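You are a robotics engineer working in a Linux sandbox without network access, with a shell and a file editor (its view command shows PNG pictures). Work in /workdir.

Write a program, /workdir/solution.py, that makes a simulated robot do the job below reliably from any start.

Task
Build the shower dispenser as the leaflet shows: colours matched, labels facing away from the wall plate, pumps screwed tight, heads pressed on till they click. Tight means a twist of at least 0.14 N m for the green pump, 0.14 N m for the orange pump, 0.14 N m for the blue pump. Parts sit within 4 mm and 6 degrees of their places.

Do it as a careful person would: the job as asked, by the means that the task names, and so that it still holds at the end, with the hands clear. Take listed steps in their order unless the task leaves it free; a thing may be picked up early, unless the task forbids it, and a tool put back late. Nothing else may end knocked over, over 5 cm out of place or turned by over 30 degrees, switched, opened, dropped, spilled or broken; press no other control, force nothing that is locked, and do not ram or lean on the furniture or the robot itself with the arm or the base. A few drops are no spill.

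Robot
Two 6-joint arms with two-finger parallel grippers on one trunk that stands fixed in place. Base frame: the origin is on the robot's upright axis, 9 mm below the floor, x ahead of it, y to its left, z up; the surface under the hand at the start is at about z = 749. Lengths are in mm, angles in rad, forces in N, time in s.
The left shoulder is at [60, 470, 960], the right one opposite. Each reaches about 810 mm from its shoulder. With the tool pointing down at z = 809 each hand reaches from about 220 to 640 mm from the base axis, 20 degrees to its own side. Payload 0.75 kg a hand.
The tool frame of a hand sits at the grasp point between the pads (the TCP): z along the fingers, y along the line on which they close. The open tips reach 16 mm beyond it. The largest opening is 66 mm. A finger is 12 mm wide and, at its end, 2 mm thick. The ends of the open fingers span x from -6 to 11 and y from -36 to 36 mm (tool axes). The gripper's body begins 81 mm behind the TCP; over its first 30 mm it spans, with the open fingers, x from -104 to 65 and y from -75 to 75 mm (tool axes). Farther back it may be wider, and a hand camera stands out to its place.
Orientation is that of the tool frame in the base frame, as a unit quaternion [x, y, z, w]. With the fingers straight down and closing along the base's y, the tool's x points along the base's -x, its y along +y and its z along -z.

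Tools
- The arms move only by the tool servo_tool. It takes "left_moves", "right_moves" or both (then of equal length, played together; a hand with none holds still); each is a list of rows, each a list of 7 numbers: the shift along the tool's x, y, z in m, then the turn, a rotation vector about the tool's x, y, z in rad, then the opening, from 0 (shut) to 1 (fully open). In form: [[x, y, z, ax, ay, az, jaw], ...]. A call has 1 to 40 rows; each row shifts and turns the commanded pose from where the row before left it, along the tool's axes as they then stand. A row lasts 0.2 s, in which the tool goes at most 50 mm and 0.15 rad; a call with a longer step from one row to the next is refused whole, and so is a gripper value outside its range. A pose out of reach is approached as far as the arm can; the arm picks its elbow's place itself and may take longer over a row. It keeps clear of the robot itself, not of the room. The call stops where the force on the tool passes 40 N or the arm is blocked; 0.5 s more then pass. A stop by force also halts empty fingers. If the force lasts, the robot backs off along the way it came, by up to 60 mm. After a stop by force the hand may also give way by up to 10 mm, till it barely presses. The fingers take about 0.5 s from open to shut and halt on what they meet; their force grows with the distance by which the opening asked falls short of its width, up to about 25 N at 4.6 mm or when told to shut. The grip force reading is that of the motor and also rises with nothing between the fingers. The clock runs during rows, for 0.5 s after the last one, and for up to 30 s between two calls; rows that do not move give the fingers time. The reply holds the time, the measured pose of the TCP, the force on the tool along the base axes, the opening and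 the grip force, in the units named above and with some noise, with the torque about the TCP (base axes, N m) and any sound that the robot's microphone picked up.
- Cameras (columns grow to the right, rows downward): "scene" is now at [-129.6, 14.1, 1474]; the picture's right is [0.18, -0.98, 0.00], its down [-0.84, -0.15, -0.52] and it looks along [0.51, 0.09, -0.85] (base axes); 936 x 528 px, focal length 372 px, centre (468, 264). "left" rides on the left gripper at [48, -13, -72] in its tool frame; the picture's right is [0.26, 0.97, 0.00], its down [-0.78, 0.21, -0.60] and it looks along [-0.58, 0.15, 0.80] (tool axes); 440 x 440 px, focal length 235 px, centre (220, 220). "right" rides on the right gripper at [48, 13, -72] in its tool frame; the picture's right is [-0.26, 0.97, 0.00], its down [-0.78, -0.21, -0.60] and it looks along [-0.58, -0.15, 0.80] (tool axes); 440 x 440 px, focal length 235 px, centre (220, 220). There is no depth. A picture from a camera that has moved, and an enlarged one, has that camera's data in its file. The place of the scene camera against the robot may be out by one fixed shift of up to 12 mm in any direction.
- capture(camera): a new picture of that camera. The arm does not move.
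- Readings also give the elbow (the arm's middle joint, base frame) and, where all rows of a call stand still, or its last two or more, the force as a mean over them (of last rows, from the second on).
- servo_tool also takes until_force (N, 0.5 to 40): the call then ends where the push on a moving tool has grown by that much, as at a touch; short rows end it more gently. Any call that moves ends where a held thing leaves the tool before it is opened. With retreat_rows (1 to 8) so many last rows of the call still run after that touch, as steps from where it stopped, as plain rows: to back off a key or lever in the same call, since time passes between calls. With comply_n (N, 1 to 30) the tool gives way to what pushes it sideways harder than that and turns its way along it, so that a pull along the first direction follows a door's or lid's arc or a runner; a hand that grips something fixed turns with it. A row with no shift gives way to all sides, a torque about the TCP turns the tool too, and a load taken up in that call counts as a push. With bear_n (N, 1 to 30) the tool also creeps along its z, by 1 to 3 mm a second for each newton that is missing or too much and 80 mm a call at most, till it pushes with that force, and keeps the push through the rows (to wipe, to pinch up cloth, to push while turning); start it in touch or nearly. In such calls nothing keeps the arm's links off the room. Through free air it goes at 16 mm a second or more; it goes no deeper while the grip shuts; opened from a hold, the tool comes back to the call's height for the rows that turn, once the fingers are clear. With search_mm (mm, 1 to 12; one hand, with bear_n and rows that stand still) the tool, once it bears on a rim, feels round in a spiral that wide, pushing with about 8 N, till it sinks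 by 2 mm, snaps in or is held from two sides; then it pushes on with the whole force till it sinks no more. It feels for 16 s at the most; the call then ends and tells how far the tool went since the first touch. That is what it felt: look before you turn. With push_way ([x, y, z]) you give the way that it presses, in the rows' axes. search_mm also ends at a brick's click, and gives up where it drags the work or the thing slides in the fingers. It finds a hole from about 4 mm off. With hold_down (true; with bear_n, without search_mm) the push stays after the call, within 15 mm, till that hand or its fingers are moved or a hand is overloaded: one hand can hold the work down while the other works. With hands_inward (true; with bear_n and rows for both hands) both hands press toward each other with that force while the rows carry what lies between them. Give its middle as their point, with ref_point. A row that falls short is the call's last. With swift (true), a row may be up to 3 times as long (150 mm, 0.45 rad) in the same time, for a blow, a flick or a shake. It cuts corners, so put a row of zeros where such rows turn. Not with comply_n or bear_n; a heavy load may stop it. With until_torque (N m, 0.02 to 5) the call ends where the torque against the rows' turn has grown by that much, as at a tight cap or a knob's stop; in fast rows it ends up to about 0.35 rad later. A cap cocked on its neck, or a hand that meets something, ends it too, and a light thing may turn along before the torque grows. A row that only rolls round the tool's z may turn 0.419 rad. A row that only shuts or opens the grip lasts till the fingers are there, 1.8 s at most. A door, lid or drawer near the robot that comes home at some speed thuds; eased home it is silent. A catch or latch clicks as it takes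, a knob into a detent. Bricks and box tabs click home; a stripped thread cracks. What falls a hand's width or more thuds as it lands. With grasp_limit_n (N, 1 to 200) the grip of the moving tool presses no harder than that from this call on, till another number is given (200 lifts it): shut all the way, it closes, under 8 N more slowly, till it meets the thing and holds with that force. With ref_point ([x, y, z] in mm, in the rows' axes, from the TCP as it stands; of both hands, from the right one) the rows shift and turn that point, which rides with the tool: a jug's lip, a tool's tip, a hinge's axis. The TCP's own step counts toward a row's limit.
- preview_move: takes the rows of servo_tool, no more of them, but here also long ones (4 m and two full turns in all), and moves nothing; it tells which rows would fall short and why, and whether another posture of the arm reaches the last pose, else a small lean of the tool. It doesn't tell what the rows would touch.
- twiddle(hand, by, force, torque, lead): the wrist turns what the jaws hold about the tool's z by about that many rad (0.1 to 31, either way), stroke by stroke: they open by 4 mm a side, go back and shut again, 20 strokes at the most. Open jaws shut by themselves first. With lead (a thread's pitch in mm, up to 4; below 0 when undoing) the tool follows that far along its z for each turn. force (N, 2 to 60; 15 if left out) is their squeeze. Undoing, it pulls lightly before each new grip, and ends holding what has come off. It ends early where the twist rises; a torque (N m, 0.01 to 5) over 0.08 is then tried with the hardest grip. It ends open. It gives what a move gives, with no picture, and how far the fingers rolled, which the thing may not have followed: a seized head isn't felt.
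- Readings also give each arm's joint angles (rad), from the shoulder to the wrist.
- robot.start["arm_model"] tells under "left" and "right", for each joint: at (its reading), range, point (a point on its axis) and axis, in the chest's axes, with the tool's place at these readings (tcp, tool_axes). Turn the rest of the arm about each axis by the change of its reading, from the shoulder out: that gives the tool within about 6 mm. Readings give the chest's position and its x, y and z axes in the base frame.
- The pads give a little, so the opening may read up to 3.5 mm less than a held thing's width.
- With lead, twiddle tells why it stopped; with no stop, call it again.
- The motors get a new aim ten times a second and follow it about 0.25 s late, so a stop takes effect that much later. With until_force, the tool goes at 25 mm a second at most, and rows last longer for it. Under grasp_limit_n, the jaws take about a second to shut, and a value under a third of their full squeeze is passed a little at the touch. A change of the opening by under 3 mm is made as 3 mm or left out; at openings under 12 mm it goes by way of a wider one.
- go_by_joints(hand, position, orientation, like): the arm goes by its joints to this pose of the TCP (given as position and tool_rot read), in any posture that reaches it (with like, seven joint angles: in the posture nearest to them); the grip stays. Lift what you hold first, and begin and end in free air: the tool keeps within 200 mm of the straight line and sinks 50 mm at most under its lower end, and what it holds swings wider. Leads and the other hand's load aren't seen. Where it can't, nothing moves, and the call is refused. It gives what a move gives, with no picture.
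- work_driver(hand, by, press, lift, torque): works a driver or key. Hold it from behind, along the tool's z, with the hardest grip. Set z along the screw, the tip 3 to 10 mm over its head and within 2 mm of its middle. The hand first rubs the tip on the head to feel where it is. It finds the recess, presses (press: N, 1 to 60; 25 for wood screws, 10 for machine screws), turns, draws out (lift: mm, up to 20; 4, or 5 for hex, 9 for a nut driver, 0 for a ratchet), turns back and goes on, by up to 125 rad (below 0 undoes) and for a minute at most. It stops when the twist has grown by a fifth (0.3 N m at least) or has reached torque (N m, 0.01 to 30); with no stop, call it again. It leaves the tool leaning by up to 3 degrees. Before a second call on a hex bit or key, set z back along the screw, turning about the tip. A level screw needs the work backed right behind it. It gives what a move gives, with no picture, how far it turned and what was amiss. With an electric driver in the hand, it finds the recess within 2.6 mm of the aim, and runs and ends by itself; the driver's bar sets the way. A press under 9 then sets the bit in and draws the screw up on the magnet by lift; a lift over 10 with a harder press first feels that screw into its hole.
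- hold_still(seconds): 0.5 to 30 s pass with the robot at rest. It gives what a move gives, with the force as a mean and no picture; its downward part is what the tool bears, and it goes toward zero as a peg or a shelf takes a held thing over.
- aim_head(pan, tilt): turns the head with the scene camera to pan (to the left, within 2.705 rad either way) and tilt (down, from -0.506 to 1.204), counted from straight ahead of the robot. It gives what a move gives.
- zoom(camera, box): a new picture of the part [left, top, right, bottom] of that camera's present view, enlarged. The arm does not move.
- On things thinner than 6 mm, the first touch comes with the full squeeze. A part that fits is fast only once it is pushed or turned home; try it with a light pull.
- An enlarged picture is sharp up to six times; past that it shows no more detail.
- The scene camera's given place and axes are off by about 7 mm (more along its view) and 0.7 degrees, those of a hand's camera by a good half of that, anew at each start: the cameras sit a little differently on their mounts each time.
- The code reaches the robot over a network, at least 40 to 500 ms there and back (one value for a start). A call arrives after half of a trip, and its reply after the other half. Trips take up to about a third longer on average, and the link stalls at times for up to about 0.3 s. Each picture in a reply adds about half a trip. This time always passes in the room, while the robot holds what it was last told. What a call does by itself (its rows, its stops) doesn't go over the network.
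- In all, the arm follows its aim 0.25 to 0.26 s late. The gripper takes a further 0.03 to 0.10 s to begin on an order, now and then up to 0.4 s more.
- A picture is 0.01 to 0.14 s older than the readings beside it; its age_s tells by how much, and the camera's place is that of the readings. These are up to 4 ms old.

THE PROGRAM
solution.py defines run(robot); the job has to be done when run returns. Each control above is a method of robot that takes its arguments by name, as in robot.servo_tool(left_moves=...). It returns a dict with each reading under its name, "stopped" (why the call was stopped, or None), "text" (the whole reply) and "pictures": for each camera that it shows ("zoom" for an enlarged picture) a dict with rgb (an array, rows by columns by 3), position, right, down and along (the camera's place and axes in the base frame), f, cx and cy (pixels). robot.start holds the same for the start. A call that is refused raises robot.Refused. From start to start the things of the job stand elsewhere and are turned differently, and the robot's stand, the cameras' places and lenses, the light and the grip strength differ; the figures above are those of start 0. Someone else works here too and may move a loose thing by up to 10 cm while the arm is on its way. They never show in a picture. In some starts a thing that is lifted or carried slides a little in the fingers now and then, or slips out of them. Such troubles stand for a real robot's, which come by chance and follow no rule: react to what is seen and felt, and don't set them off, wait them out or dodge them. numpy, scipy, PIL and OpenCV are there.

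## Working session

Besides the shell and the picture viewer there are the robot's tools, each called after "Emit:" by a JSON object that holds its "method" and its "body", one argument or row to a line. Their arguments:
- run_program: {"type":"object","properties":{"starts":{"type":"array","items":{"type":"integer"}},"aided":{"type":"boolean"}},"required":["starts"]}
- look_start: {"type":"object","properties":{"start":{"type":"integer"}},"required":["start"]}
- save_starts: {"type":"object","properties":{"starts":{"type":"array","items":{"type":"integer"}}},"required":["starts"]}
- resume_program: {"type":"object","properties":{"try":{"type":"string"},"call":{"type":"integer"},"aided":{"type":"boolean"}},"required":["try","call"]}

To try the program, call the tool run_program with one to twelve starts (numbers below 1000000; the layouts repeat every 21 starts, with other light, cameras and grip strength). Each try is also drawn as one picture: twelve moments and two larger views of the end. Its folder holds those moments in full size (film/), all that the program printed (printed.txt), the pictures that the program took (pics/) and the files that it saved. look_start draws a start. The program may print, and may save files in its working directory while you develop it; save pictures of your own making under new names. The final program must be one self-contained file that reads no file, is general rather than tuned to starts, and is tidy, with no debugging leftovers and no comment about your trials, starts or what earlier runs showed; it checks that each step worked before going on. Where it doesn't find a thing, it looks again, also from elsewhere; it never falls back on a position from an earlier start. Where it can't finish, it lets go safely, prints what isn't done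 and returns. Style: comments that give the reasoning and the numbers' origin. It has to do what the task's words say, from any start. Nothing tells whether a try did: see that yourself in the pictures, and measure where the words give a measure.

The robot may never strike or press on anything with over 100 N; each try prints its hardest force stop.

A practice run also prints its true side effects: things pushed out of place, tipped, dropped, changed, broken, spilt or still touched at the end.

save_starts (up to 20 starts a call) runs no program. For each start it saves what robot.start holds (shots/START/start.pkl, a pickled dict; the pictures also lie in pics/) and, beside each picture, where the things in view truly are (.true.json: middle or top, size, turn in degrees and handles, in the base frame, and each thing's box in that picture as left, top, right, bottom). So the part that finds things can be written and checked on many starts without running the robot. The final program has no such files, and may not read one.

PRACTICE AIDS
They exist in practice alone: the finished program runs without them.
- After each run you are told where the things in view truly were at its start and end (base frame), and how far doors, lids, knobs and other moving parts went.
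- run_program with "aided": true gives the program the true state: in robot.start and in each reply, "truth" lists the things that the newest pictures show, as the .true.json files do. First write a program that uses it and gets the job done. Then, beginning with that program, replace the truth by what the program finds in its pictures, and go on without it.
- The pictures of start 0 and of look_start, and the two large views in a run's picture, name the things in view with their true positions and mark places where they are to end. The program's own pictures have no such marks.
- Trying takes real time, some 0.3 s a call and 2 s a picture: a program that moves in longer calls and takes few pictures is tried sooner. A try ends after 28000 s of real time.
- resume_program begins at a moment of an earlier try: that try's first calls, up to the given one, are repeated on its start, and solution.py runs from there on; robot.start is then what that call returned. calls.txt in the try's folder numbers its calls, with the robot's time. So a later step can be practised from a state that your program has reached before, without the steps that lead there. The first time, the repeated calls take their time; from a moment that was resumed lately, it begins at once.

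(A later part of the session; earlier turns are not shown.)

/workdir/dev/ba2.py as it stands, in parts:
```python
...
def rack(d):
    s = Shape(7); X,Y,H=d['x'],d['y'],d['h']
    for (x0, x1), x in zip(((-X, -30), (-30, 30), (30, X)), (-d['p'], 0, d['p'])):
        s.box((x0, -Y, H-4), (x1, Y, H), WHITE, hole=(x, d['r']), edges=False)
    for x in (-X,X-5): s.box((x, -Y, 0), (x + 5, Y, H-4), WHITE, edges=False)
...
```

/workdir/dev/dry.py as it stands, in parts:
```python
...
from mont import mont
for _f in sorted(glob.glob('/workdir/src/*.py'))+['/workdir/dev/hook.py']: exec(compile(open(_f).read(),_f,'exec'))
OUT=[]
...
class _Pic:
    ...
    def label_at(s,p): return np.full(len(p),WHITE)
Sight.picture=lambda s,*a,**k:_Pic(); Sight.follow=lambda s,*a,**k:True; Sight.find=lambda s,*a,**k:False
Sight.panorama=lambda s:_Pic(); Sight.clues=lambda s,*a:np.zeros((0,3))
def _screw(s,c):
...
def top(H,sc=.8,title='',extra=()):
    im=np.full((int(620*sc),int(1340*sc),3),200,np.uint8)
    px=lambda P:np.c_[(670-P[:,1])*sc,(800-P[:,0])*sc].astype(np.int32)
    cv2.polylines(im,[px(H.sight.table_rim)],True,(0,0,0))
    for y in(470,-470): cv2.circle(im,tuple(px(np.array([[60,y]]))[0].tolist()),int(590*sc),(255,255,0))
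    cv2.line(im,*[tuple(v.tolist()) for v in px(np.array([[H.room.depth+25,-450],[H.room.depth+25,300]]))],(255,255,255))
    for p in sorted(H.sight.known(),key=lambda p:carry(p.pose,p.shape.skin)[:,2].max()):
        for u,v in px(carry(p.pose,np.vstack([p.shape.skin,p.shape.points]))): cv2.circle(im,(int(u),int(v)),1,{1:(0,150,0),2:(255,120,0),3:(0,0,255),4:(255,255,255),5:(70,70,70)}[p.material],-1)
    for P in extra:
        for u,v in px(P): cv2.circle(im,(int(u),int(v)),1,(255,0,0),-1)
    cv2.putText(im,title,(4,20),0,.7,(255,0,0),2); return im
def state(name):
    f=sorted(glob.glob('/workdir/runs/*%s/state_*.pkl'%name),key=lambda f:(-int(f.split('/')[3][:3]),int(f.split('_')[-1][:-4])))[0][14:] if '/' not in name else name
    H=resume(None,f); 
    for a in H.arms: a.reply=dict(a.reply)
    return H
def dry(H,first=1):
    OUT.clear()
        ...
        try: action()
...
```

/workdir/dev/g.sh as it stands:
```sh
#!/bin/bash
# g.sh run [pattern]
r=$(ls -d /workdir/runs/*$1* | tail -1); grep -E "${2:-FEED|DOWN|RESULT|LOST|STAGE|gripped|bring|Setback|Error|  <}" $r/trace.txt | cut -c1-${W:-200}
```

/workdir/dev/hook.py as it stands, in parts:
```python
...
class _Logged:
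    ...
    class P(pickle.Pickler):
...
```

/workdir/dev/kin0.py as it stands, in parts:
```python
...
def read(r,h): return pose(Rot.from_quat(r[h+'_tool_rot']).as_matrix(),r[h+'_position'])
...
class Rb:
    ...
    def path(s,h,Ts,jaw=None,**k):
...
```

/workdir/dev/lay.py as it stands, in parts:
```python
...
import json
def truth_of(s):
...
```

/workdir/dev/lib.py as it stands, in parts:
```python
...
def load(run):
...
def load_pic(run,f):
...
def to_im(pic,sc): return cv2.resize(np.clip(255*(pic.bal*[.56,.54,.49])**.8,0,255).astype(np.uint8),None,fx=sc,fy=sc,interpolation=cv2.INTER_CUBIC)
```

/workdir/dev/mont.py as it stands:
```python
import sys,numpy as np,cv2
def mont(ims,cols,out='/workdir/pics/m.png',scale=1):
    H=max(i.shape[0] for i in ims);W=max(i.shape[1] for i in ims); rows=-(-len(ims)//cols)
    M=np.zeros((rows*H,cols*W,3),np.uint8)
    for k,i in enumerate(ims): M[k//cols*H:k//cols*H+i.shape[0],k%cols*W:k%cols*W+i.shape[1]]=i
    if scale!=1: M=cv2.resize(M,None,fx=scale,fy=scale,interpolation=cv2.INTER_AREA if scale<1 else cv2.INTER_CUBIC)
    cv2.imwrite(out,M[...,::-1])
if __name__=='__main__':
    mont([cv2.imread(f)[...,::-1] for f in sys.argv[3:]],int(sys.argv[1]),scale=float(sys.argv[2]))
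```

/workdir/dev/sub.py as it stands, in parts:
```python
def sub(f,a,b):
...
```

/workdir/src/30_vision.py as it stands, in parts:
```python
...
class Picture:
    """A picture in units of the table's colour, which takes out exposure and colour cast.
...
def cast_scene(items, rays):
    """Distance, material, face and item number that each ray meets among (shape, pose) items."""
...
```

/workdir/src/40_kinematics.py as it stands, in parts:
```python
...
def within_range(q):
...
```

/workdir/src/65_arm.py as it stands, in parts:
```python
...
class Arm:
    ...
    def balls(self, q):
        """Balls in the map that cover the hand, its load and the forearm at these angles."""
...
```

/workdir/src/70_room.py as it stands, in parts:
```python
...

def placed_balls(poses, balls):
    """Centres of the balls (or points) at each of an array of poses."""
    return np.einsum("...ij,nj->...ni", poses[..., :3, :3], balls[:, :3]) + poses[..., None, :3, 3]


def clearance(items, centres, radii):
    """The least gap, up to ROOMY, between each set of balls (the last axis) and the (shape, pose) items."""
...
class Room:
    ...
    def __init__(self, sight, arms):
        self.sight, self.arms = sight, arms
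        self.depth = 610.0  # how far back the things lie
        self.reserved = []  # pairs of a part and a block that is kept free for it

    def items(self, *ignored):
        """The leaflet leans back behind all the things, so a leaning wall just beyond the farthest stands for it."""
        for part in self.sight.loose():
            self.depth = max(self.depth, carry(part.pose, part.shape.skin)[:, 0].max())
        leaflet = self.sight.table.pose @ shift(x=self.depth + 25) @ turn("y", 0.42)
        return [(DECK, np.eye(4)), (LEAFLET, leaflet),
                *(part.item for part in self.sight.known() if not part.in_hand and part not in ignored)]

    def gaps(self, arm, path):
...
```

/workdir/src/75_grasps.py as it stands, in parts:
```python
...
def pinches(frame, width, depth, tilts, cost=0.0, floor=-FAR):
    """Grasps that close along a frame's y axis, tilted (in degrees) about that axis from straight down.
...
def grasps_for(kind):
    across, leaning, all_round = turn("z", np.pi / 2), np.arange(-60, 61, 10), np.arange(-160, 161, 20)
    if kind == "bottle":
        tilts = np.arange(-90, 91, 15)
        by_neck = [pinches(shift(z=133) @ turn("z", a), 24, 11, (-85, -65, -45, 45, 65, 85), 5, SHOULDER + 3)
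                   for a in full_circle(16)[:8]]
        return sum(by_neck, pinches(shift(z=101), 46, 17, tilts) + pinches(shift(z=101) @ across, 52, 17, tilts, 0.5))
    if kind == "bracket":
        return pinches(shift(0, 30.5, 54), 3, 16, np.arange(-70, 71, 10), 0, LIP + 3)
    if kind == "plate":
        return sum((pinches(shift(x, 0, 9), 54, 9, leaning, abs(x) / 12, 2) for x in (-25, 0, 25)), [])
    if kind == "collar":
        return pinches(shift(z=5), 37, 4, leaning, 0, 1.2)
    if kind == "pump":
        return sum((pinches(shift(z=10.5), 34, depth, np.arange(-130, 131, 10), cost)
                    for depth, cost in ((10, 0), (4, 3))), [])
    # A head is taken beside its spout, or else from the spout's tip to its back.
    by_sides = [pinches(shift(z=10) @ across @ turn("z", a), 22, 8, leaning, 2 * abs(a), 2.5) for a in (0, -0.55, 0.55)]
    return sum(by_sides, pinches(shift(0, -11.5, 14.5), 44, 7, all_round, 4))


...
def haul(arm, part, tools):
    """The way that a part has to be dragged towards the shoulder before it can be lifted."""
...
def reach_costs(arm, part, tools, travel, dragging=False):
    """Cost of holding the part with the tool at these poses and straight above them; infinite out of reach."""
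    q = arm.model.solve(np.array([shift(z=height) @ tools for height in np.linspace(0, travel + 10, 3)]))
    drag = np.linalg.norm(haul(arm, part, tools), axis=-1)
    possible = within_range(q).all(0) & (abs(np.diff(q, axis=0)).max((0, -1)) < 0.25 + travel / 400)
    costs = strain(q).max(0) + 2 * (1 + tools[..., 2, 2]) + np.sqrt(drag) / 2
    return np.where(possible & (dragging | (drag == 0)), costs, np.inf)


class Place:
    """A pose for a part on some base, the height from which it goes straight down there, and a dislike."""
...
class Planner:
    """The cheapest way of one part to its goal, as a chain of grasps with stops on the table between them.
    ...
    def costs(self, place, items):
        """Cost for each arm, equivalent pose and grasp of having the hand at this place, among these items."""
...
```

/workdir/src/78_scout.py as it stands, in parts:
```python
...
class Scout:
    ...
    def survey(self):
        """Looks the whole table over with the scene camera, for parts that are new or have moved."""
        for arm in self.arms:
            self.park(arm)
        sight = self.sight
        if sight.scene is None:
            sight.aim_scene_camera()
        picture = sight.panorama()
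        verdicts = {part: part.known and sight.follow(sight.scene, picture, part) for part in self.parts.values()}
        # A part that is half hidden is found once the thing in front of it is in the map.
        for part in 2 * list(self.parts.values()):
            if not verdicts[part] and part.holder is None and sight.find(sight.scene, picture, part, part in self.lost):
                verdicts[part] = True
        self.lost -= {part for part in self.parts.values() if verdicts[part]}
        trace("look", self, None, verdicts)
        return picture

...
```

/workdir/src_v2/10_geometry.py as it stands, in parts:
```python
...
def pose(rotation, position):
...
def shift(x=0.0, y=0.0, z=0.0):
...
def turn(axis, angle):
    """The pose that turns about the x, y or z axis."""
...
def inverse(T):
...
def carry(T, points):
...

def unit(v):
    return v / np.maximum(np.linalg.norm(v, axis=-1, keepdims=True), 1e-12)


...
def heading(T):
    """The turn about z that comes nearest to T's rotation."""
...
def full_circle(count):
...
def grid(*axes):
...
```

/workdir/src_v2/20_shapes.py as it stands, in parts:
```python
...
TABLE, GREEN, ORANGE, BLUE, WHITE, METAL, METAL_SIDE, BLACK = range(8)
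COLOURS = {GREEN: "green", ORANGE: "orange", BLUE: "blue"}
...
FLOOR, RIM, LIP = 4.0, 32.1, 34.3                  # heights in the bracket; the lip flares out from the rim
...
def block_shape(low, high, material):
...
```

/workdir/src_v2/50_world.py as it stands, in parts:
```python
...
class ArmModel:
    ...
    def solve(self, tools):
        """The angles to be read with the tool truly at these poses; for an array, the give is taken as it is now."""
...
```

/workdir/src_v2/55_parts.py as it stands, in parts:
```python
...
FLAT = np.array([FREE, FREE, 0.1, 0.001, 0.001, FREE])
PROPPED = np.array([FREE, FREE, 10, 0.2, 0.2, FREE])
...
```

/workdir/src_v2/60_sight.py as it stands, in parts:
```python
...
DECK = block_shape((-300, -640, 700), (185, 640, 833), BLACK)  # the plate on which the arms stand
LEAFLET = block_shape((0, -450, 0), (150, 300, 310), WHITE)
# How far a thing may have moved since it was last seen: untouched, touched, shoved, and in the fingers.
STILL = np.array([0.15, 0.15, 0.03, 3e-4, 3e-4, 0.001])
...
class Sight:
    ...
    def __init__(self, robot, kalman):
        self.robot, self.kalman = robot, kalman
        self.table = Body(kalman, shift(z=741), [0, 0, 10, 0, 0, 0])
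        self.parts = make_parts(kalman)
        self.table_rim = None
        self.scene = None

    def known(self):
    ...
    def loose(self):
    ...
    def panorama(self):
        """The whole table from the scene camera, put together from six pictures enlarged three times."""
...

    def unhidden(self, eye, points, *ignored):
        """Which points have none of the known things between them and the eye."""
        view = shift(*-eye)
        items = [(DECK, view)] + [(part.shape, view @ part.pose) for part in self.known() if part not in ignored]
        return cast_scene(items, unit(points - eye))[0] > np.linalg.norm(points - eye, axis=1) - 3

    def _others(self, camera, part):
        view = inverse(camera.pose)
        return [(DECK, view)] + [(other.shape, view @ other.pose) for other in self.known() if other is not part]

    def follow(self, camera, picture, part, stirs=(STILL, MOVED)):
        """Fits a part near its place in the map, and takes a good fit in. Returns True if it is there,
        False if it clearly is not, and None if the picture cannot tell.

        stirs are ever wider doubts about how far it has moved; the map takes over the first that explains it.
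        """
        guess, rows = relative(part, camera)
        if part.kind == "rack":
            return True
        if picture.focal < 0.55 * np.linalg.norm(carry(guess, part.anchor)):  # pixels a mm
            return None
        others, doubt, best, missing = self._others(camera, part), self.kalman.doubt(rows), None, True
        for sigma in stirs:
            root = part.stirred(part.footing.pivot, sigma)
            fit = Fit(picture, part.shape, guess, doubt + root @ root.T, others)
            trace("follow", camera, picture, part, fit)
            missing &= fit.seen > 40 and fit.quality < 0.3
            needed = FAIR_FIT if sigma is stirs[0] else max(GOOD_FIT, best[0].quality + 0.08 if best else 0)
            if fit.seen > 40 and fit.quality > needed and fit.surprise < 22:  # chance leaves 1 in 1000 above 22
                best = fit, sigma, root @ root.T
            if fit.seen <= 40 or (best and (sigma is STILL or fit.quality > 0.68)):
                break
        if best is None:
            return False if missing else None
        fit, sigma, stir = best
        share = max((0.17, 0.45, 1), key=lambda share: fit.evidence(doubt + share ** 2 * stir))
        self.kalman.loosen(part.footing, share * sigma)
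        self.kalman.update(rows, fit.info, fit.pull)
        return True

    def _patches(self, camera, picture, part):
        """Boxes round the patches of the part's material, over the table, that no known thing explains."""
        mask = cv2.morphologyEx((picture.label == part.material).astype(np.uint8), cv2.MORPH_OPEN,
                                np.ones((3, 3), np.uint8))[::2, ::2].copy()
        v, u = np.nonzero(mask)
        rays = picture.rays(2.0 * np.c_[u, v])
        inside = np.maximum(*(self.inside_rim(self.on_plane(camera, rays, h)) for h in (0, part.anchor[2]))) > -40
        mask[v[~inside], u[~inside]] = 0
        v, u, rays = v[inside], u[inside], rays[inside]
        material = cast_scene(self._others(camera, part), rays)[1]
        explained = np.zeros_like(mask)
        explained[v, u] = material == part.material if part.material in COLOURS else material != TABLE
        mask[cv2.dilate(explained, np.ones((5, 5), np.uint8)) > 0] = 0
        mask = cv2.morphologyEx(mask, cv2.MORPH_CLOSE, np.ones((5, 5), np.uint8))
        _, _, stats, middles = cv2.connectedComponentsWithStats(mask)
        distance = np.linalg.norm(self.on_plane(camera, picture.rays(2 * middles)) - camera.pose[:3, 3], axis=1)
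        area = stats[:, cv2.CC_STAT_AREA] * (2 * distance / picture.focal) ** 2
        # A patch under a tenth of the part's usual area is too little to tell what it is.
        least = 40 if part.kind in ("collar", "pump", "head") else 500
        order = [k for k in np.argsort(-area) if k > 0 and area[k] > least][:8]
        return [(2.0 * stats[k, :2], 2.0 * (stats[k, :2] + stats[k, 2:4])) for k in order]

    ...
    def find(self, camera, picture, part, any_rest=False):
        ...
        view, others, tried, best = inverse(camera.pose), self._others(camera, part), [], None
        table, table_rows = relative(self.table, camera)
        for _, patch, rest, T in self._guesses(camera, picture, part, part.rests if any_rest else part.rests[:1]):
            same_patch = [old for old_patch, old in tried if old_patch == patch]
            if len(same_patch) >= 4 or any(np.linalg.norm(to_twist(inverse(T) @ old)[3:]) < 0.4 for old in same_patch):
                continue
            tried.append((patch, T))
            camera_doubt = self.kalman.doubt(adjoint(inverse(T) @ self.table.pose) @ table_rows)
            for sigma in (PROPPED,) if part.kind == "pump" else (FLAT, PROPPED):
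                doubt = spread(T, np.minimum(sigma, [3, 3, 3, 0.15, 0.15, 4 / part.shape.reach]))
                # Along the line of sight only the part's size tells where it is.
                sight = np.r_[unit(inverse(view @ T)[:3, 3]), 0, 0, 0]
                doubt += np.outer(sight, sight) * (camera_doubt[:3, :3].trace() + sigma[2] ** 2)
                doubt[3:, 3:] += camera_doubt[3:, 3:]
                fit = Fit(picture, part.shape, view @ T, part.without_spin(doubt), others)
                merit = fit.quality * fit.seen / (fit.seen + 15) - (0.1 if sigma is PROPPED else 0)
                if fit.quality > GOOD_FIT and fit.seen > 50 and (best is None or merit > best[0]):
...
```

View /workdir/pics/m.png

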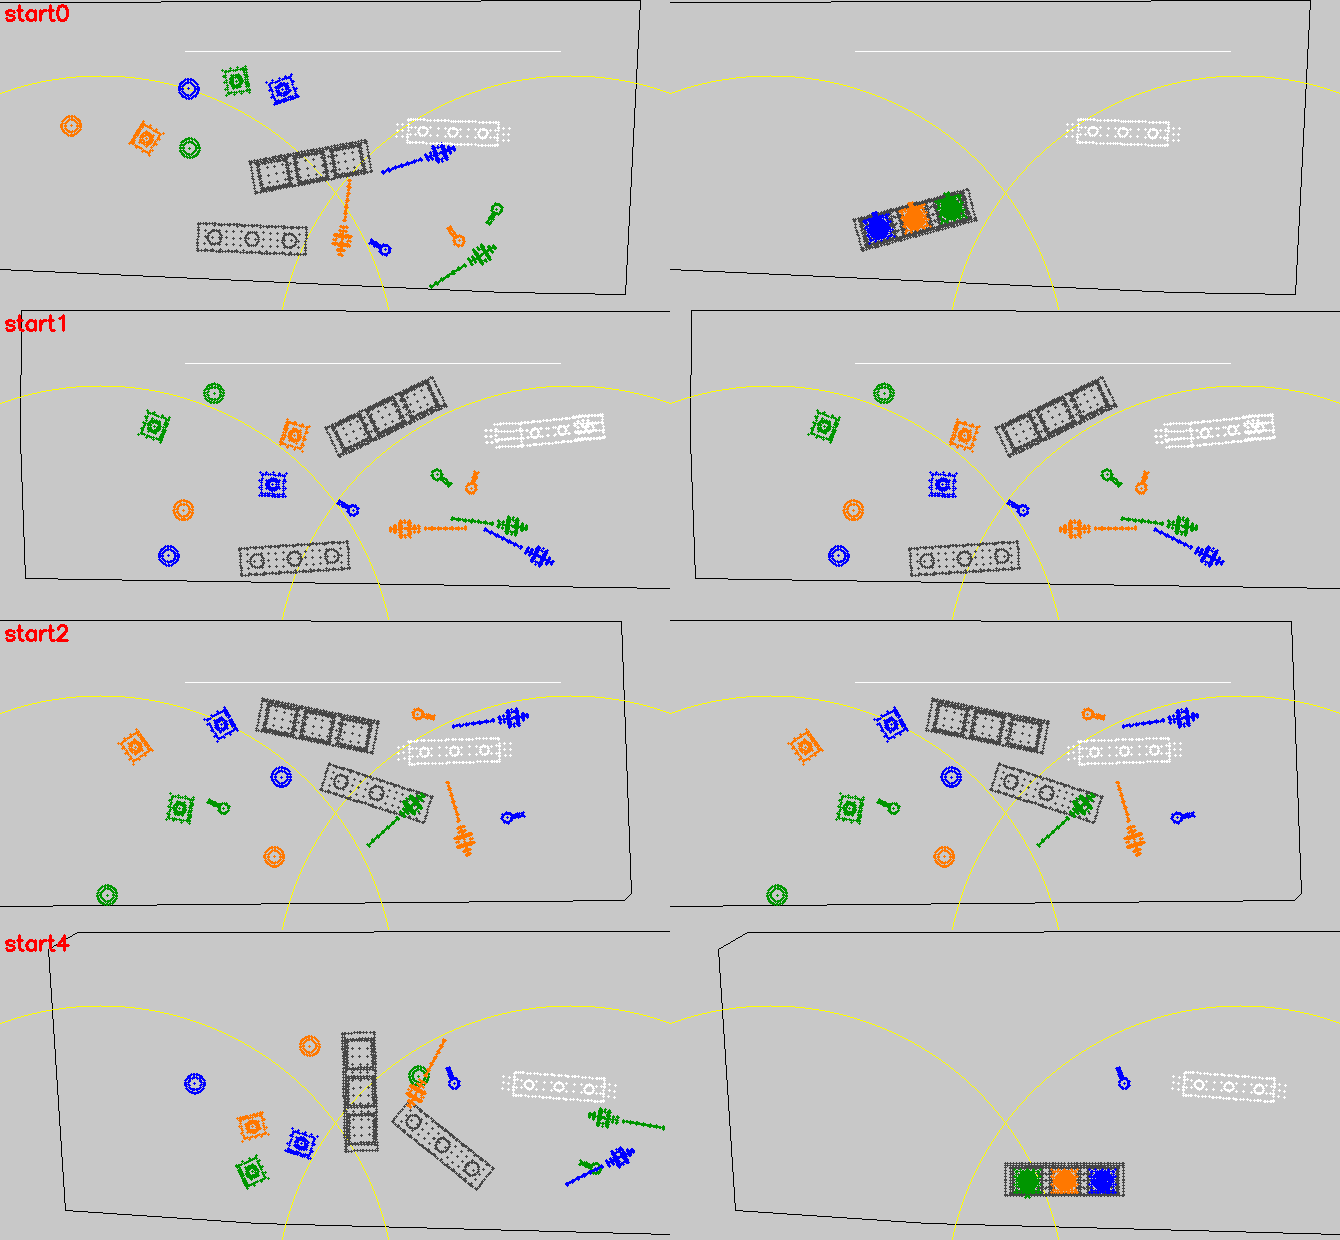

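```bash
cd /workdir && python3 - <<'E'
import sys; sys.path.insert(0,'dev')
from dry import *
H=state('start4'); p=H.parts['head',2]; print(p.pose, H.room.depth, H.sight.table_rim)
E
grep -n "ohe" runs/035_start4/trace.txt | head -12 | cut -c1-220; cd dev; python3 - <<'E'
from lib import *
run,L=load('035_start4')
for f in L['fits']:
    if f['part']==('head',2) and f['kind']=='found': print(f['pic'],f['quality'],f['seen'],(f['campose']@f['pose'])[:3,3])
from lay import truth_of
for s in range(20):
    T=truth_of(s)
    for k in T:
        if k[0]=='leaflet': print(s,T[k])
E
```

```text
[[  -0.4   -0.9    0.1  829. ]
 [   0.9   -0.4   -0.1 -112.7]
 [   0.2    0.     1.   735.8]
 [   0.     0.     0.     1. ]] 862.8656991332115 [[ 797.  -823.1]
 [ 795.4  515.8]
 [ 761.9  573.5]
 [ 239.3  538.7]
 [ 213.1  152.2]
 [ 190.7 -724.5]
 [ 201.3 -776.6]
 [ 216.4 -786.7]]
3: 12    11   look s +gbo:0.78 +obo:0.85 +bbo:0.77 +ra:0.86 +br:0.73 +pl:0.80 +gpu:0.82 +opu:0.76 +bpu:0.71 +gco:0.57 +oco:0.87 +bco:0.87 +ghe:0.80 +bhe:0.87 LOST ['ohe']
7: 16    42   look r +ohe:0.56 br:0.77 pl:0.66 opu:0.72 gco:0.54 bhe:0.76
93: 95   187   look s gbo:0.84 obo:0.84 bbo:0.76 br:0.82 pl:0.82 gpu:0.82 opu:0.81 bpu:0.84 gco:0.86 oco:0.87 bco:0.86 ghe:0.79 ohe:0.00!24 ohe:0.02!22 bhe:0.86 LOST ['ohe']
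215:191   341   look r opu:0.77 oco:0.77 ohe:0.00 ohe:0.00 bhe:0.70 gco:0.84 LOST ['ohe']
254:223   391   look l oco:0.82 ohe:0.00 ohe:0.00 LOST ['ohe'] in hand [-1.  -0.3  0.3  0.2  0.2 -0. ]
014 0.5554502322167305 131.27774657511 [ 820.1 -107.7  742.6]
1 {'name': 'dispenser leaflet', 'centre': [789.0, -147.0, 873.0], 'size': [420.0, 193.0, 265.0], 'yaw': -88.0, 'tilt': 0, 'foot_top_z': [741.0, 1006.0], 'box': [0, 243, 135, 440]}
4 {'name': 'dispenser leaflet', 'centre': [737.0, -159.0, 878.0], 'size': [420.0, 193.0, 265.0], 'yaw': -88.0, 'tilt': 0, 'foot_top_z': [745.0, 1011.0], 'box': [0, 245, 201, 440]}
9 {'name': 'dispenser leaflet', 'centre': [786.0, -24.0, 875.0], 'size': [420.0, 193.0, 265.0], 'yaw': -87.0, 'tilt': 0, 'foot_top_z': [742.0, 1007.0]}
10 {'name': 'dispenser leaflet', 'centre': [765.0, -98.0, 871.0], 'size': [420.0, 193.0, 265.0], 'yaw': -87.0, 'tilt': 0, 'foot_top_z': [739.0, 1004.0], 'box': [0, 240, 197, 433]}
```

View /workdir/shots/4/pics/000_scene.png

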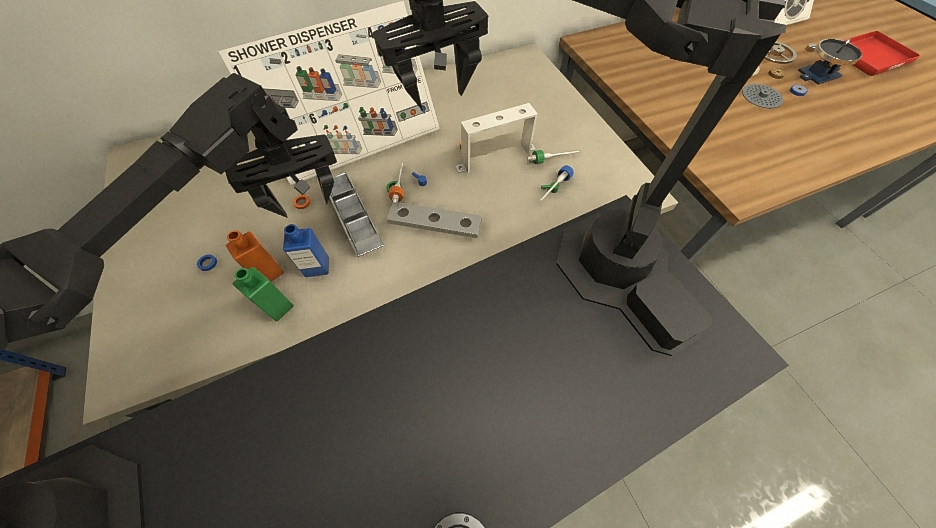

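```bash
cd /workdir/dev; python3 - <<'E'
from lib import *
ims=[]
for r in('035_start4','035_start1','035_start2','034_start9'):
    run,L=load(r); f=L['fits'][0]; p=load_pic(run,f); 
    pal=np.array([(200,180,140),(0,200,0),(255,120,0),(0,0,255),(255,255,255),(120,120,160),(0,0,0),(0,0,0)],np.uint8)
    ims+=[cv2.resize(to_im(p,1),None,fx=.3,fy=.3,interpolation=cv2.INTER_AREA),cv2.resize(pal[p.label],None,fx=.3,fy=.3,interpolation=cv2.INTER_AREA)]
mont(ims,2)
E
```

```text
(no output)
```

View /workdir/pics/m.png

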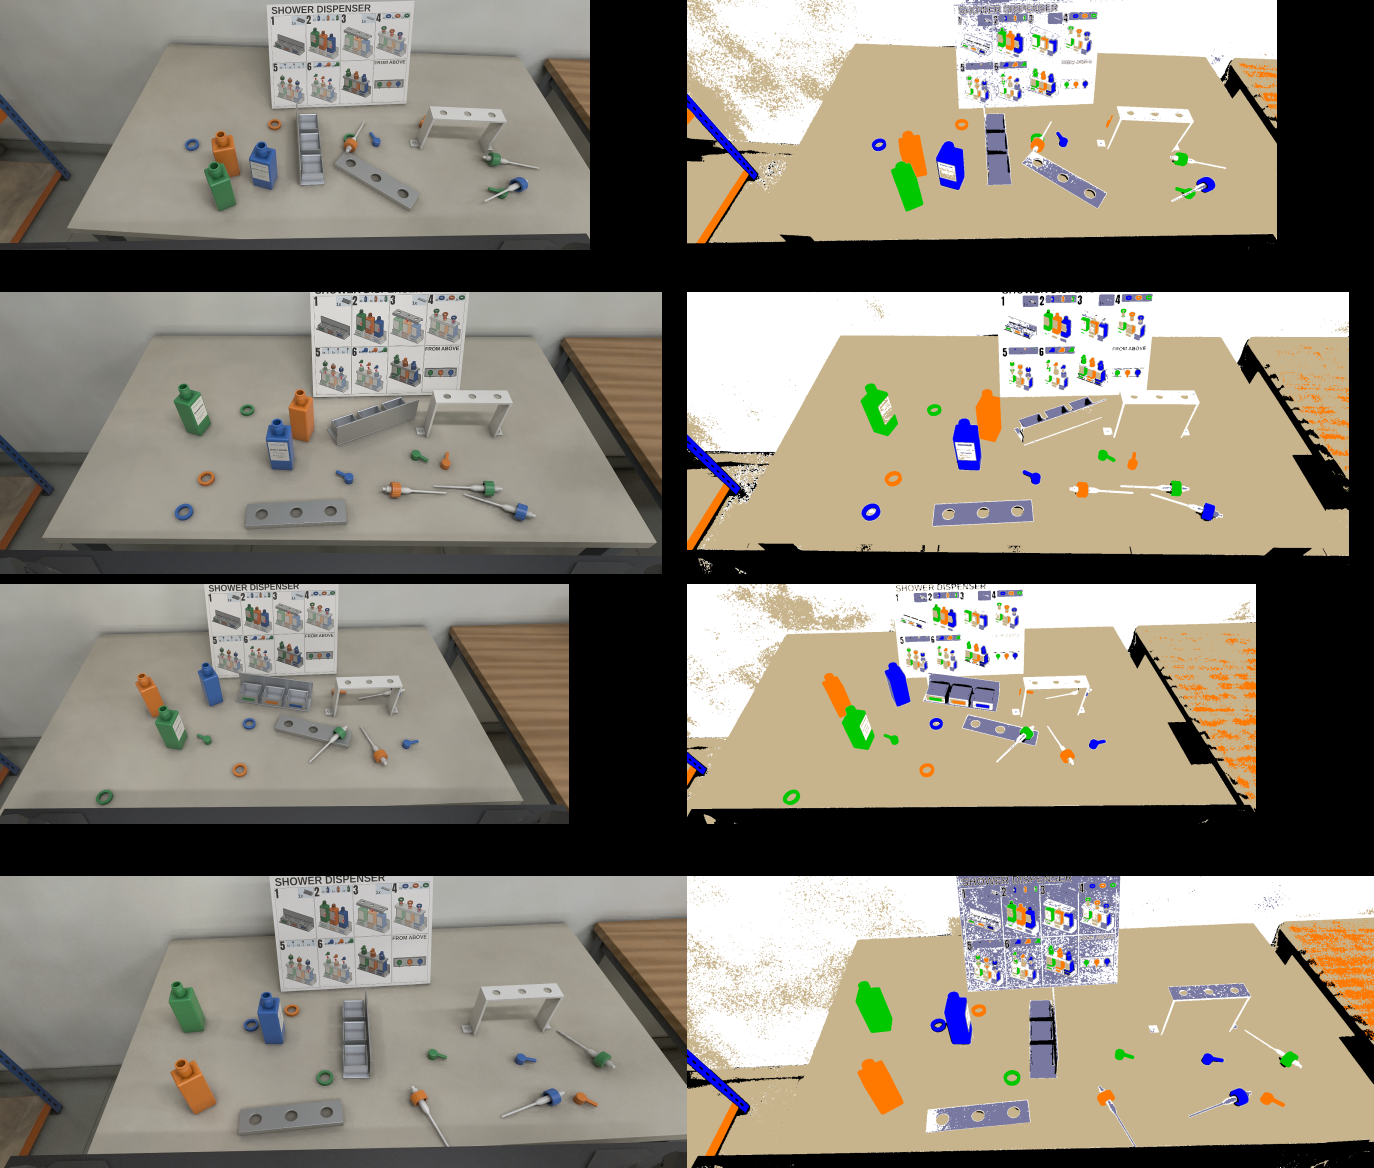

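```bash
cd /workdir && cp -r src src_v3 && python3 - <<'E'
import sys; sys.path.insert(0,'/workdir/dev')
from sub import sub
sub('src/60_sight.py','''LEAFLET = block_shape((0, -450, 0), (150, 300, 310), WHITE)
''','''# The leaflet, an A3 sheet that leans back, with a margin. As black, its drawings are never taken for parts.
LEAFLET, LEAFLET_LEAN = block_shape((-10, -225, 0), (150, 225, 315), BLACK), 0.44
''')
sub('src/60_sight.py','''        self.table_rim = None
        self.scene = None
''','''        self.scene = self.table_rim = None
        self.leaflet = None  # its pose in the scene camera's frame, with which the map corrects it

    def fixtures(self):
        return [(DECK, np.eye(4)), (LEAFLET, self.scene.pose @ self.leaflet)]
''')
sub('src/60_sight.py','''    def unhidden(self, eye, points, *ignored):
        """Which points have none of the known things between them and the eye."""
        view = shift(*-eye)
        items = [(DECK, view)] + [(part.shape, view @ part.pose) for part in self.known() if part not in ignored]
        return cast_scene(items, unit(points - eye))[0] > np.linalg.norm(points - eye, axis=1) - 3

    def _others(self, camera, part):
        view = inverse(camera.pose)
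        return [(DECK, view)] + [(other.shape, view @ other.pose) for other in self.known() if other is not part]
''','''    def find_leaflet(self, panorama):
        """Stands the leaflet where the least table shows just inside its outline, and the most just outside."""
        feet = np.array([self.table.pose @ shift(x, y) @ turn("z", a) @ turn("y", LEAFLET_LEAN)
                         for x, y, a in grid(np.arange(560, 790, 6), np.arange(-450, 451, 12), (-0.08, -0.04, 0, 0.04, 0.08))])
        across, up = np.linspace(-200, 200, 21), (6, 20, 40, 60)

        def table_share(points):
            pixels = panorama.pixels(placed_balls(inverse(self.scene.pose) @ feet, points))
            return (panorama.label_at(pixels) == TABLE).mean(1)

        merit = (table_share(grid([0], across, [-6])) + table_share(grid([0], (-222, 222), up))
                 - 4 * table_share(grid([0], across, up)))
        self.leaflet = inverse(self.scene.pose) @ feet[merit.argmax()]

    def _others(self, eye, *ignored):
        """The shapes and poses of all else that is known, in the frame of an eye."""
        items = self.fixtures() + [part.item for part in self.known() if part not in ignored]
        return [(shape, inverse(eye) @ T) for shape, T in items]

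    def unhidden(self, eye, points, *ignored):
        """Which points have none of the known things between them and the eye."""
        distances = cast_scene(self._others(shift(*eye), *ignored), unit(points - eye))[0]
        return distances > np.linalg.norm(points - eye, axis=1) - 3
''')
s=open('src/60_sight.py').read().replace('self._others(camera, part)','self._others(camera.pose, part)'); open('src/60_sight.py','w').write(s)
sub('src/60_sight.py','''explained[v, u] = material == part.material if part.material in COLOURS else material != TABLE''','''explained[v, u] = np.isin(material, (part.material, BLACK)) if part.material in COLOURS else material != TABLE''')
sub('src/60_sight.py','''            for sigma in (PROPPED,) if part.kind == "pump" else (FLAT, PROPPED):''','''            for sigma in {"pump": [PROPPED], "rack": [FLAT]}.get(part.kind, [FLAT, PROPPED]):''')
sub('src/70_room.py','''def placed_balls(poses, balls):
    """Centres of the balls (or points) at each of an array of poses."""
    return np.einsum("...ij,nj->...ni", poses[..., :3, :3], balls[:, :3]) + poses[..., None, :3, 3]


''','')
sub('src/10_geometry.py','''def unit(v):''','''def carry_each(poses, points):
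    """The points (or the centres of balls) at each of an array of poses."""
    return np.einsum("...ij,nj->...ni", poses[..., :3, :3], points[:, :3]) + poses[..., None, :3, 3]


def unit(v):''')
sub('src/70_room.py','''        self.depth = 610.0  # how far back the things lie
''','')
sub('src/70_room.py','''        """The leaflet leans back behind all the things, so a leaning wall just beyond the farthest stands for it."""
        for part in self.sight.loose():
            self.depth = max(self.depth, carry(part.pose, part.shape.skin)[:, 0].max())
        leaflet = self.sight.table.pose @ shift(x=self.depth + 25) @ turn("y", 0.42)
        return [(DECK, np.eye(4)), (LEAFLET, leaflet),
                *(part.item for part in self.sight.known() if not part.in_hand and part not in ignored)]
''','''        return self.sight.fixtures() + [part.item for part in self.sight.known() if not (part.in_hand or part in ignored)]
''')
sub('src/78_scout.py','''        picture = sight.panorama()
''','''        picture = sight.panorama()
        sight.find_leaflet(picture)
''')
sub('src/78_scout.py','''        self.lost -= {part for part in self.parts.values() if verdicts[part]}
''','''        self.lost |= {part for part in sight.loose() if verdicts[part] is False}
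        self.lost -= {part for part in self.parts.values() if verdicts[part]}
        sight.find_leaflet(picture)  # again, now that the parts have told the table's height
''')
import glob
for f in glob.glob('src/*.py'):
    s=open(f).read().replace('placed_balls(','carry_each('); open(f,'w').write(s)
sub('dev/hook.py','''    return H
''','''    if not hasattr(H.sight, 'leaflet'):
        run = '/workdir/runs/' + path.split('/')[0]; f = pickle.load(open(run + '/log.pkl', 'rb'))['fits'][0]
        H.sight.find_leaflet(Picture(cv2.imread(f"{run}/bal/{f['pic']}.png").astype(np.float32) / 120, *f['args']))
    return H
''')
sub('dev/dry.py','''px(np.array([[H.room.depth+25,-450],[H.room.depth+25,300]]))''','''px(carry(H.sight.fixtures()[1][1],[(0,-210,0),(0,210,0)]))''')
E
python3 - <<'E'
import sys; sys.path.insert(0,'/workdir/dev')
from dry import *
for s in (0,1,2,3,4,9):
    t=time.time(); H=state('start%d'%s); T=H.sight.fixtures()[1][1]; print(s,T[:3,3],np.degrees(heading(T)).round(1),round(time.time()-t,1))
# coverage of bracket grasps
def cov(gr):
    tools=np.array([g.tool for g in gr]); bad=[]; n=0
    for x,y,a in grid(np.arange(480,621,20),np.arange(-300,301,50),np.arange(0,360,10)):
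        T=H.table.pose@shift(x,y)@turn('z',np.radians(a)); n+=1
        if not any(within_range(arm.model.solve(T@tools)).any() for arm in H.arms): bad.append((x,y,a))
    return n,len(bad),collections.Counter(int(b[0]) for b in bad)
base=lambda xs:sum((pinches(shift(x,30.5,54),3,16,np.arange(-70,71,10),0,LIP+3) for x in xs),[])
dbl=sum((pinches(shift(x,5,26)@turn('z',np.pi/2),20.7,8,[-20,-30,-45]) for x in(-37.5,37.5)),[])
print(dbl[0].tool)
for n,g in(('0',base([0])),('0+d',base([0])+dbl),('40+d',base([-40,0,40])+dbl),('100+d',base([-100,0,100])+dbl)): print(n,cov(g))
E
```

```text
0 [710.   54.  742.2] -2.3 0.7
1 [ 698.  -150.   741.1] 0.0 0.6
2 [704.   18.  735.2] 4.6 0.5
3 [674.  138.  734.8] 4.6 0.6
4 [ 644.  -150.   746.5] 2.3 0.6
9 [698.  -18.  737.1] 2.3 0.6
[[ -0.   -1.    0.  -37.5]
 [ -0.9   0.    0.3   4.6]
 [ -0.3   0.   -0.9  34.4]
 [  0.    0.    0.    1. ]]
0 (3744, 345, Counter({620: 139, 600: 100, 580: 57, 560: 30, 540: 17, 520: 2}))
0+d (3744, 91, Counter({620: 55, 600: 28, 580: 8}))
40+d (3744, 36, Counter({620: 28, 600: 8}))
100+d (3744, 5, Counter({620: 4, 600: 1}))
```

```bash
cd /workdir && python3 - <<'E'
import sys; sys.path.insert(0,'/workdir/dev')
from sub import sub
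sub('src/60_sight.py','BLACK), 0.44','BLACK), 0.42')
sub('src/75_grasps.py','''        return pinches(shift(0, 30.5, 54), 3, 16, np.arange(-70, 71, 10), 0, LIP + 3)
''','''        # It is taken by its wall plate, or by the two walls between neighbouring pockets.
        by_pockets = [pinches(shift(x, 5, 26) @ across, 21, 8, (-20, -30, -45), 2) for x in (-37.5, 37.5)]
        by_wall = [pinches(shift(x, 30.5, 54), 3, 16, np.arange(-70, 71, 10), abs(x) / 15, LIP + 3) for x in (-45, 0, 45)]
        return sum(by_pockets + by_wall, [])
''')
sub('src/75_grasps.py','''    q = arm.model.solve(np.array([shift(z=height) @ tools for height in np.linspace(0, travel + 10, 3)]))
    drag = np.linalg.norm(haul(arm, part, tools), axis=-1)
    possible = within_range(q).all(0) & (abs(np.diff(q, axis=0)).max((0, -1)) < 0.25 + travel / 400)
''','''    stages, way = np.array([tools] * 3), haul(arm, part, tools)
    stages[..., :3, 3] += [share * (way + (0, 0, travel + 10)) for share in (0, 0.5, 1)]
    q, drag = arm.model.solve(stages), np.linalg.norm(way, axis=-1)
    possible = within_range(q).all(0) & (abs(np.diff(q, axis=0)).max((0, -1)) < 0.25 + travel / 400 + drag / 150)
''')
E
python3 dev/dry.py start1 start2 start3 start9
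```

```text
Traceback (most recent call last):
  File "/workdir/dev/dry.py", line 55, in <module>
    H=state(name); t=time.time(); a=top(H,.5,name); r=dry(H)
                                                      ~~~^^^
  File "/workdir/dev/dry.py", line 49, in dry
    try: action()
         ~~~~~~^^
  File "/workdir/src/90_job.py", line 223, in fit_bottle
    self.survey()
    ~~~~~~~~~~~^^
  File "/workdir/src/78_scout.py", line 54, in survey
    sight.find_leaflet(picture)
    ~~~~~~~~~~~~~~~~~~^^^^^^^^^
  File "/workdir/src/60_sight.py", line 159, in find_leaflet
    merit = (table_share(grid([0], across, [-6])) + table_share(grid([0], (-222, 222), up))
             ~~~~~~~~~~~^^^^^^^^^^^^^^^^^^^^^^^^^
  File "/workdir/src/60_sight.py", line 157, in table_share
    return (panorama.label_at(pixels) == TABLE).mean(1)
           ~~~~~~~~~~~~~~~~~~~~~~~~~~~~~~~~~~~~~~~~~^^^
numpy.exceptions.AxisError: axis 1 is out of bounds for array of dimension 1
```

```bash
cd /workdir && sed -i 's/^Sight.panorama=lambda s:_Pic();/Scout.survey=lambda s:([s.park(a) for a in s.arms],_Pic())[1];/' dev/dry.py && (python3 dev/dry.py start3 start9 & python3 dev/dry.py start1 start2; wait)
```

```text
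start1 ok 54s relays 5 SITE 18.259776438096637 [420. 140.] 45.0; ASIDE blue bottle; ASIDE plate; ASIDE orange bottle;
start2 FAILED press the orange head on 44s relays 2 SITE 11.338371439063579 [340. 120.] -90.00000000000001; ASIDE orange collar; ASIDE green pump; SETBACK no grasp takes the orange head to its place ['fit_head', 'fit', 'bring', 'pick', 'choose_grasp', 'chea;
start3 FAILED press the orange head on 57s relays 4 SITE 5.926699379256632 [380. 120.] 59.99999999999999; ASIDE plate; ASIDE blue pump; SETBACK no grasp takes the orange head to its place ['fit_head', 'fit', 'bring', 'pick', 'choose_grasp', 'chea;
start9 ok 42s relays 3 SITE 7.132489351306904 [ 360. -160.] 75.0; ASIDE orange pump;
```

```bash
cd /workdir && cat > dev/cov.py <<'E'
from dry import *
H=state('start2'); rack=H.parts['rack',WHITE]; print(rack.pose[:3,3],np.degrees(heading(rack.pose)))
fixed=H.room.items(*H.sight.loose())
for kind in sys.argv[1:]:
    part=H.parts[kind,2]; P=Planner(H.room,part,None,grasps_for(kind)); print(kind)
    for dx in range(100,-50,-20):
        row=''
        for dy in range(150,-151,-15):
            n=bad=0
            for a in full_circle({'collar':1}.get(kind,8)):
                T=shift(rack.pose[0,3]+dx,rack.pose[1,3]+dy)@turn('z',a)@part.rests[0]
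                if clearance([rack.item],carry(H.table.pose@T,part.shape.skin),1)<0: continue
                n+=1; bad+=not np.isfinite(P.costs(Place(H.table,T),fixed).min())
            row+=' #' if n==0 else ' .' if bad==0 else ' %d'%bad
        print('%4d'%dx,row)
E
(python3 dev/cov.py head > /tmp/a.txt & python3 dev/cov.py collar pump; wait; cat /tmp/a.txt); python3 - <<'E'
import sys; sys.path.insert(0,'/workdir/dev')
from dry import *
for s in (0,1,2,3,4,9):
    H=state('start%d'%s); print(s,H.parts['rack',4].pose[:3,3],np.degrees(heading(H.parts['rack',4].pose)).round(),H.parts['head',2].pose[:3,3],np.degrees(heading(H.parts['head',2].pose)).round())
E
```

```text
[ 537.5 -238.7  735.1] -88.05811979200539
collar
 100  1 1 1 1 1 1 1 1 1 1 1 1 1 . . . . . . . .
  80  1 1 1 1 1 1 1 1 1 1 1 1 1 . . . . . . . .
  60  1 1 1 1 1 1 1 1 1 1 1 1 1 1 1 1 . . . . .
  40  . . 1 1 1 1 1 1 1 1 1 1 1 1 1 # # . . . .
  20  . . # # # # 1 1 1 1 1 1 1 1 1 # # # # . .
   0  . . # # # # 1 . . . . . . . 1 # # # # . .
 -20  . . # # # # 1 . . . . . . . . # # # # . .
 -40  . . . . # # . . . . . . . . . . . . . . .
pump
 100  8 8 8 7 7 8 8 8 7 7 7 6 3 2 1 1 . . . . .
  80  7 8 8 7 7 8 8 8 7 7 8 7 6 5 3 1 . . . . .
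  60  6 7 8 7 6 8 7 7 7 7 8 7 7 7 5 5 1 . . . .
  40  2 4 6 5 4 6 6 7 7 8 8 8 7 7 6 2 1 1 . . .
  20  . 3 1 # # # 4 5 6 5 5 6 6 4 4 # # # . . .
   0  . . . # # # 3 5 6 4 4 4 5 5 3 # # # . . .
 -20  . . . # # # 3 3 1 1 . . 1 . 3 # # # . . .
 -40  . . . . . 2 3 . . . 1 1 . . . 2 1 1 . . .
[ 537.5 -238.7  735.1] -88.05811979200539
head
 100  8 8 8 8 8 8 8 8 8 8 8 8 8 8 3 3 . . . . .
  80  8 8 8 8 8 8 8 8 8 8 8 8 8 6 1 1 . . . . .
  60  8 8 8 8 8 8 8 8 8 8 8 8 8 8 8 6 . . . . .
  40  6 8 8 7 7 8 7 8 8 8 8 8 8 8 7 7 5 1 . . .
  20  4 4 7 # # # 7 8 8 8 8 8 8 8 7 # # # # . .
   0  1 2 # # # # 7 8 8 6 5 3 3 4 7 # # # # . .
 -20  . 1 # # # # 6 1 1 . . 2 2 3 3 # # # . . .
 -40  . . . . . . . . . . . . . . . . . . . . .
0 [ 534.9 -236.   742.3] -92.0 [ 318.2 -248.1  742.1] 128.0
1 [ 556.7 -403.2  741.9] -84.0 [ 443.3 -272.6  741.1] 72.0
2 [ 537.5 -238.7  735.1] -88.0 [ 611.7 -165.5  735.1] -12.0
3 [ 542.5 -269.   734.7] 99.0 [614.6 -61.4 734.7] 89.0
4 [ 486.  -448.2  746.3] 86.0 [ 829.  -112.7  735.8] 112.0
9 [ 541.5 -402.7  737. ] 93.0 [ 325.2 -502.   737.2] -39.0
```

```bash
cd /workdir/dev && cat show.py && python3 show.py 035_start3 1 3 639 640 p640 649 1057 p1057; W=170 ./g.sh 035_start3 "." | awk '$1>=628 && $1<=660' | grep -v " mv "
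```

```text
"""show.py run scale cols pic... ; prefix r = refit with present code, p = plain"""
from lib import *
run,D=load(sys.argv[1]); sc=float(sys.argv[2]); ims=[]
for a in sys.argv[4:]:
    n='%03d'%int(a.lstrip('rp')); F={f['part']:f for f in D['fits'] if f['pic']==n}
    pic=load_pic(run,next(iter(F.values())) if F else dict(pic=n,args=(1,(0,0)))); im=to_im(pic,sc)
    for k,f in F.items():
        if a[0]=='p': break
        T=f['pose']
        if a[0]=='r':
            fit=Fit(pic,SHAPES[k],f['guess'],f['cov'],others_of(f)); T=fit.pose; print(n,k,'%.2f -> %.2f'%(f['quality'],fit.quality),'seen %.0f sur %.0f'%(fit.seen,fit.surprise))
        draw(im,pic,SHAPES[k],T,others_of(f),sc)
    cv2.putText(im,n,(4,16),0,.6,(255,0,0),2); ims.append(im)
mont(ims,int(sys.argv[3]))
628  1138   look r br:0.67 ohe:0.86 ghe:0.87
628  1138  plan green head right w 22 at [ 384.7 -194.1  755.2] tilt 20 q [ 0.8  0.7  1.6 -0.2  1.1 -0.6] cost 0.3
631  1142   look r ghe:0.86
634  1146  gripped green head 20.5 of 22 force 33.3
636  1148   look r ghe:0.82 in hand [-0.5  0.4 -0.5  0.6  1.5 -1. ]
636  1148  bring green head GOAL [346.3  55.4 905. ] 59
639  1156   look r pl:0.86 opu:0.82 oco:0.75 ghe:0.83 in hand [-0.5  0.4 -0.6  0.6  2.  -1.1]
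640  1156   look r pl:0.80 oco:0.79 ghe:0.80 in hand [-0.6  0.4 -0.4  0.5  2.6 -1.1]
646  1164   look r ghe:0.79 in hand [-0.6  0.4 -0.5  0.5  3.  -1.1]
646  1164   FEED green head [0.5 1.3 0.1] 1.2 depth -0.1
648  1166   look r pl:0.86 opu:0.78 oco:0.80 ghe:0.75 in hand [-0.6  0.5 -0.6  0.5  3.4 -1.1]
649  1166   look r pl:0.84 oco:0.81 ghe:0.76 in hand [-0.7  0.4 -0.4  0.4  4.6 -1.3]
655  1174   look r ghe:0.74 in hand [-0.7  0.4 -0.5  0.4  4.6 -1.3]
655  1174   FEED green head [-0.2  0.3  0.1] 0.6 depth -0.1
657  1176   look r pl:0.85 opu:0.79 oco:0.79 bco:0.79 ghe:0.82 in hand [-0.6  0.5 -0.6  0.4  5.1 -1.4]
658  1176   look r pl:0.84 oco:0.80 ghe:0.77 in hand [-0.7  0.5 -0.5  0.3  6.3 -1.3]
```

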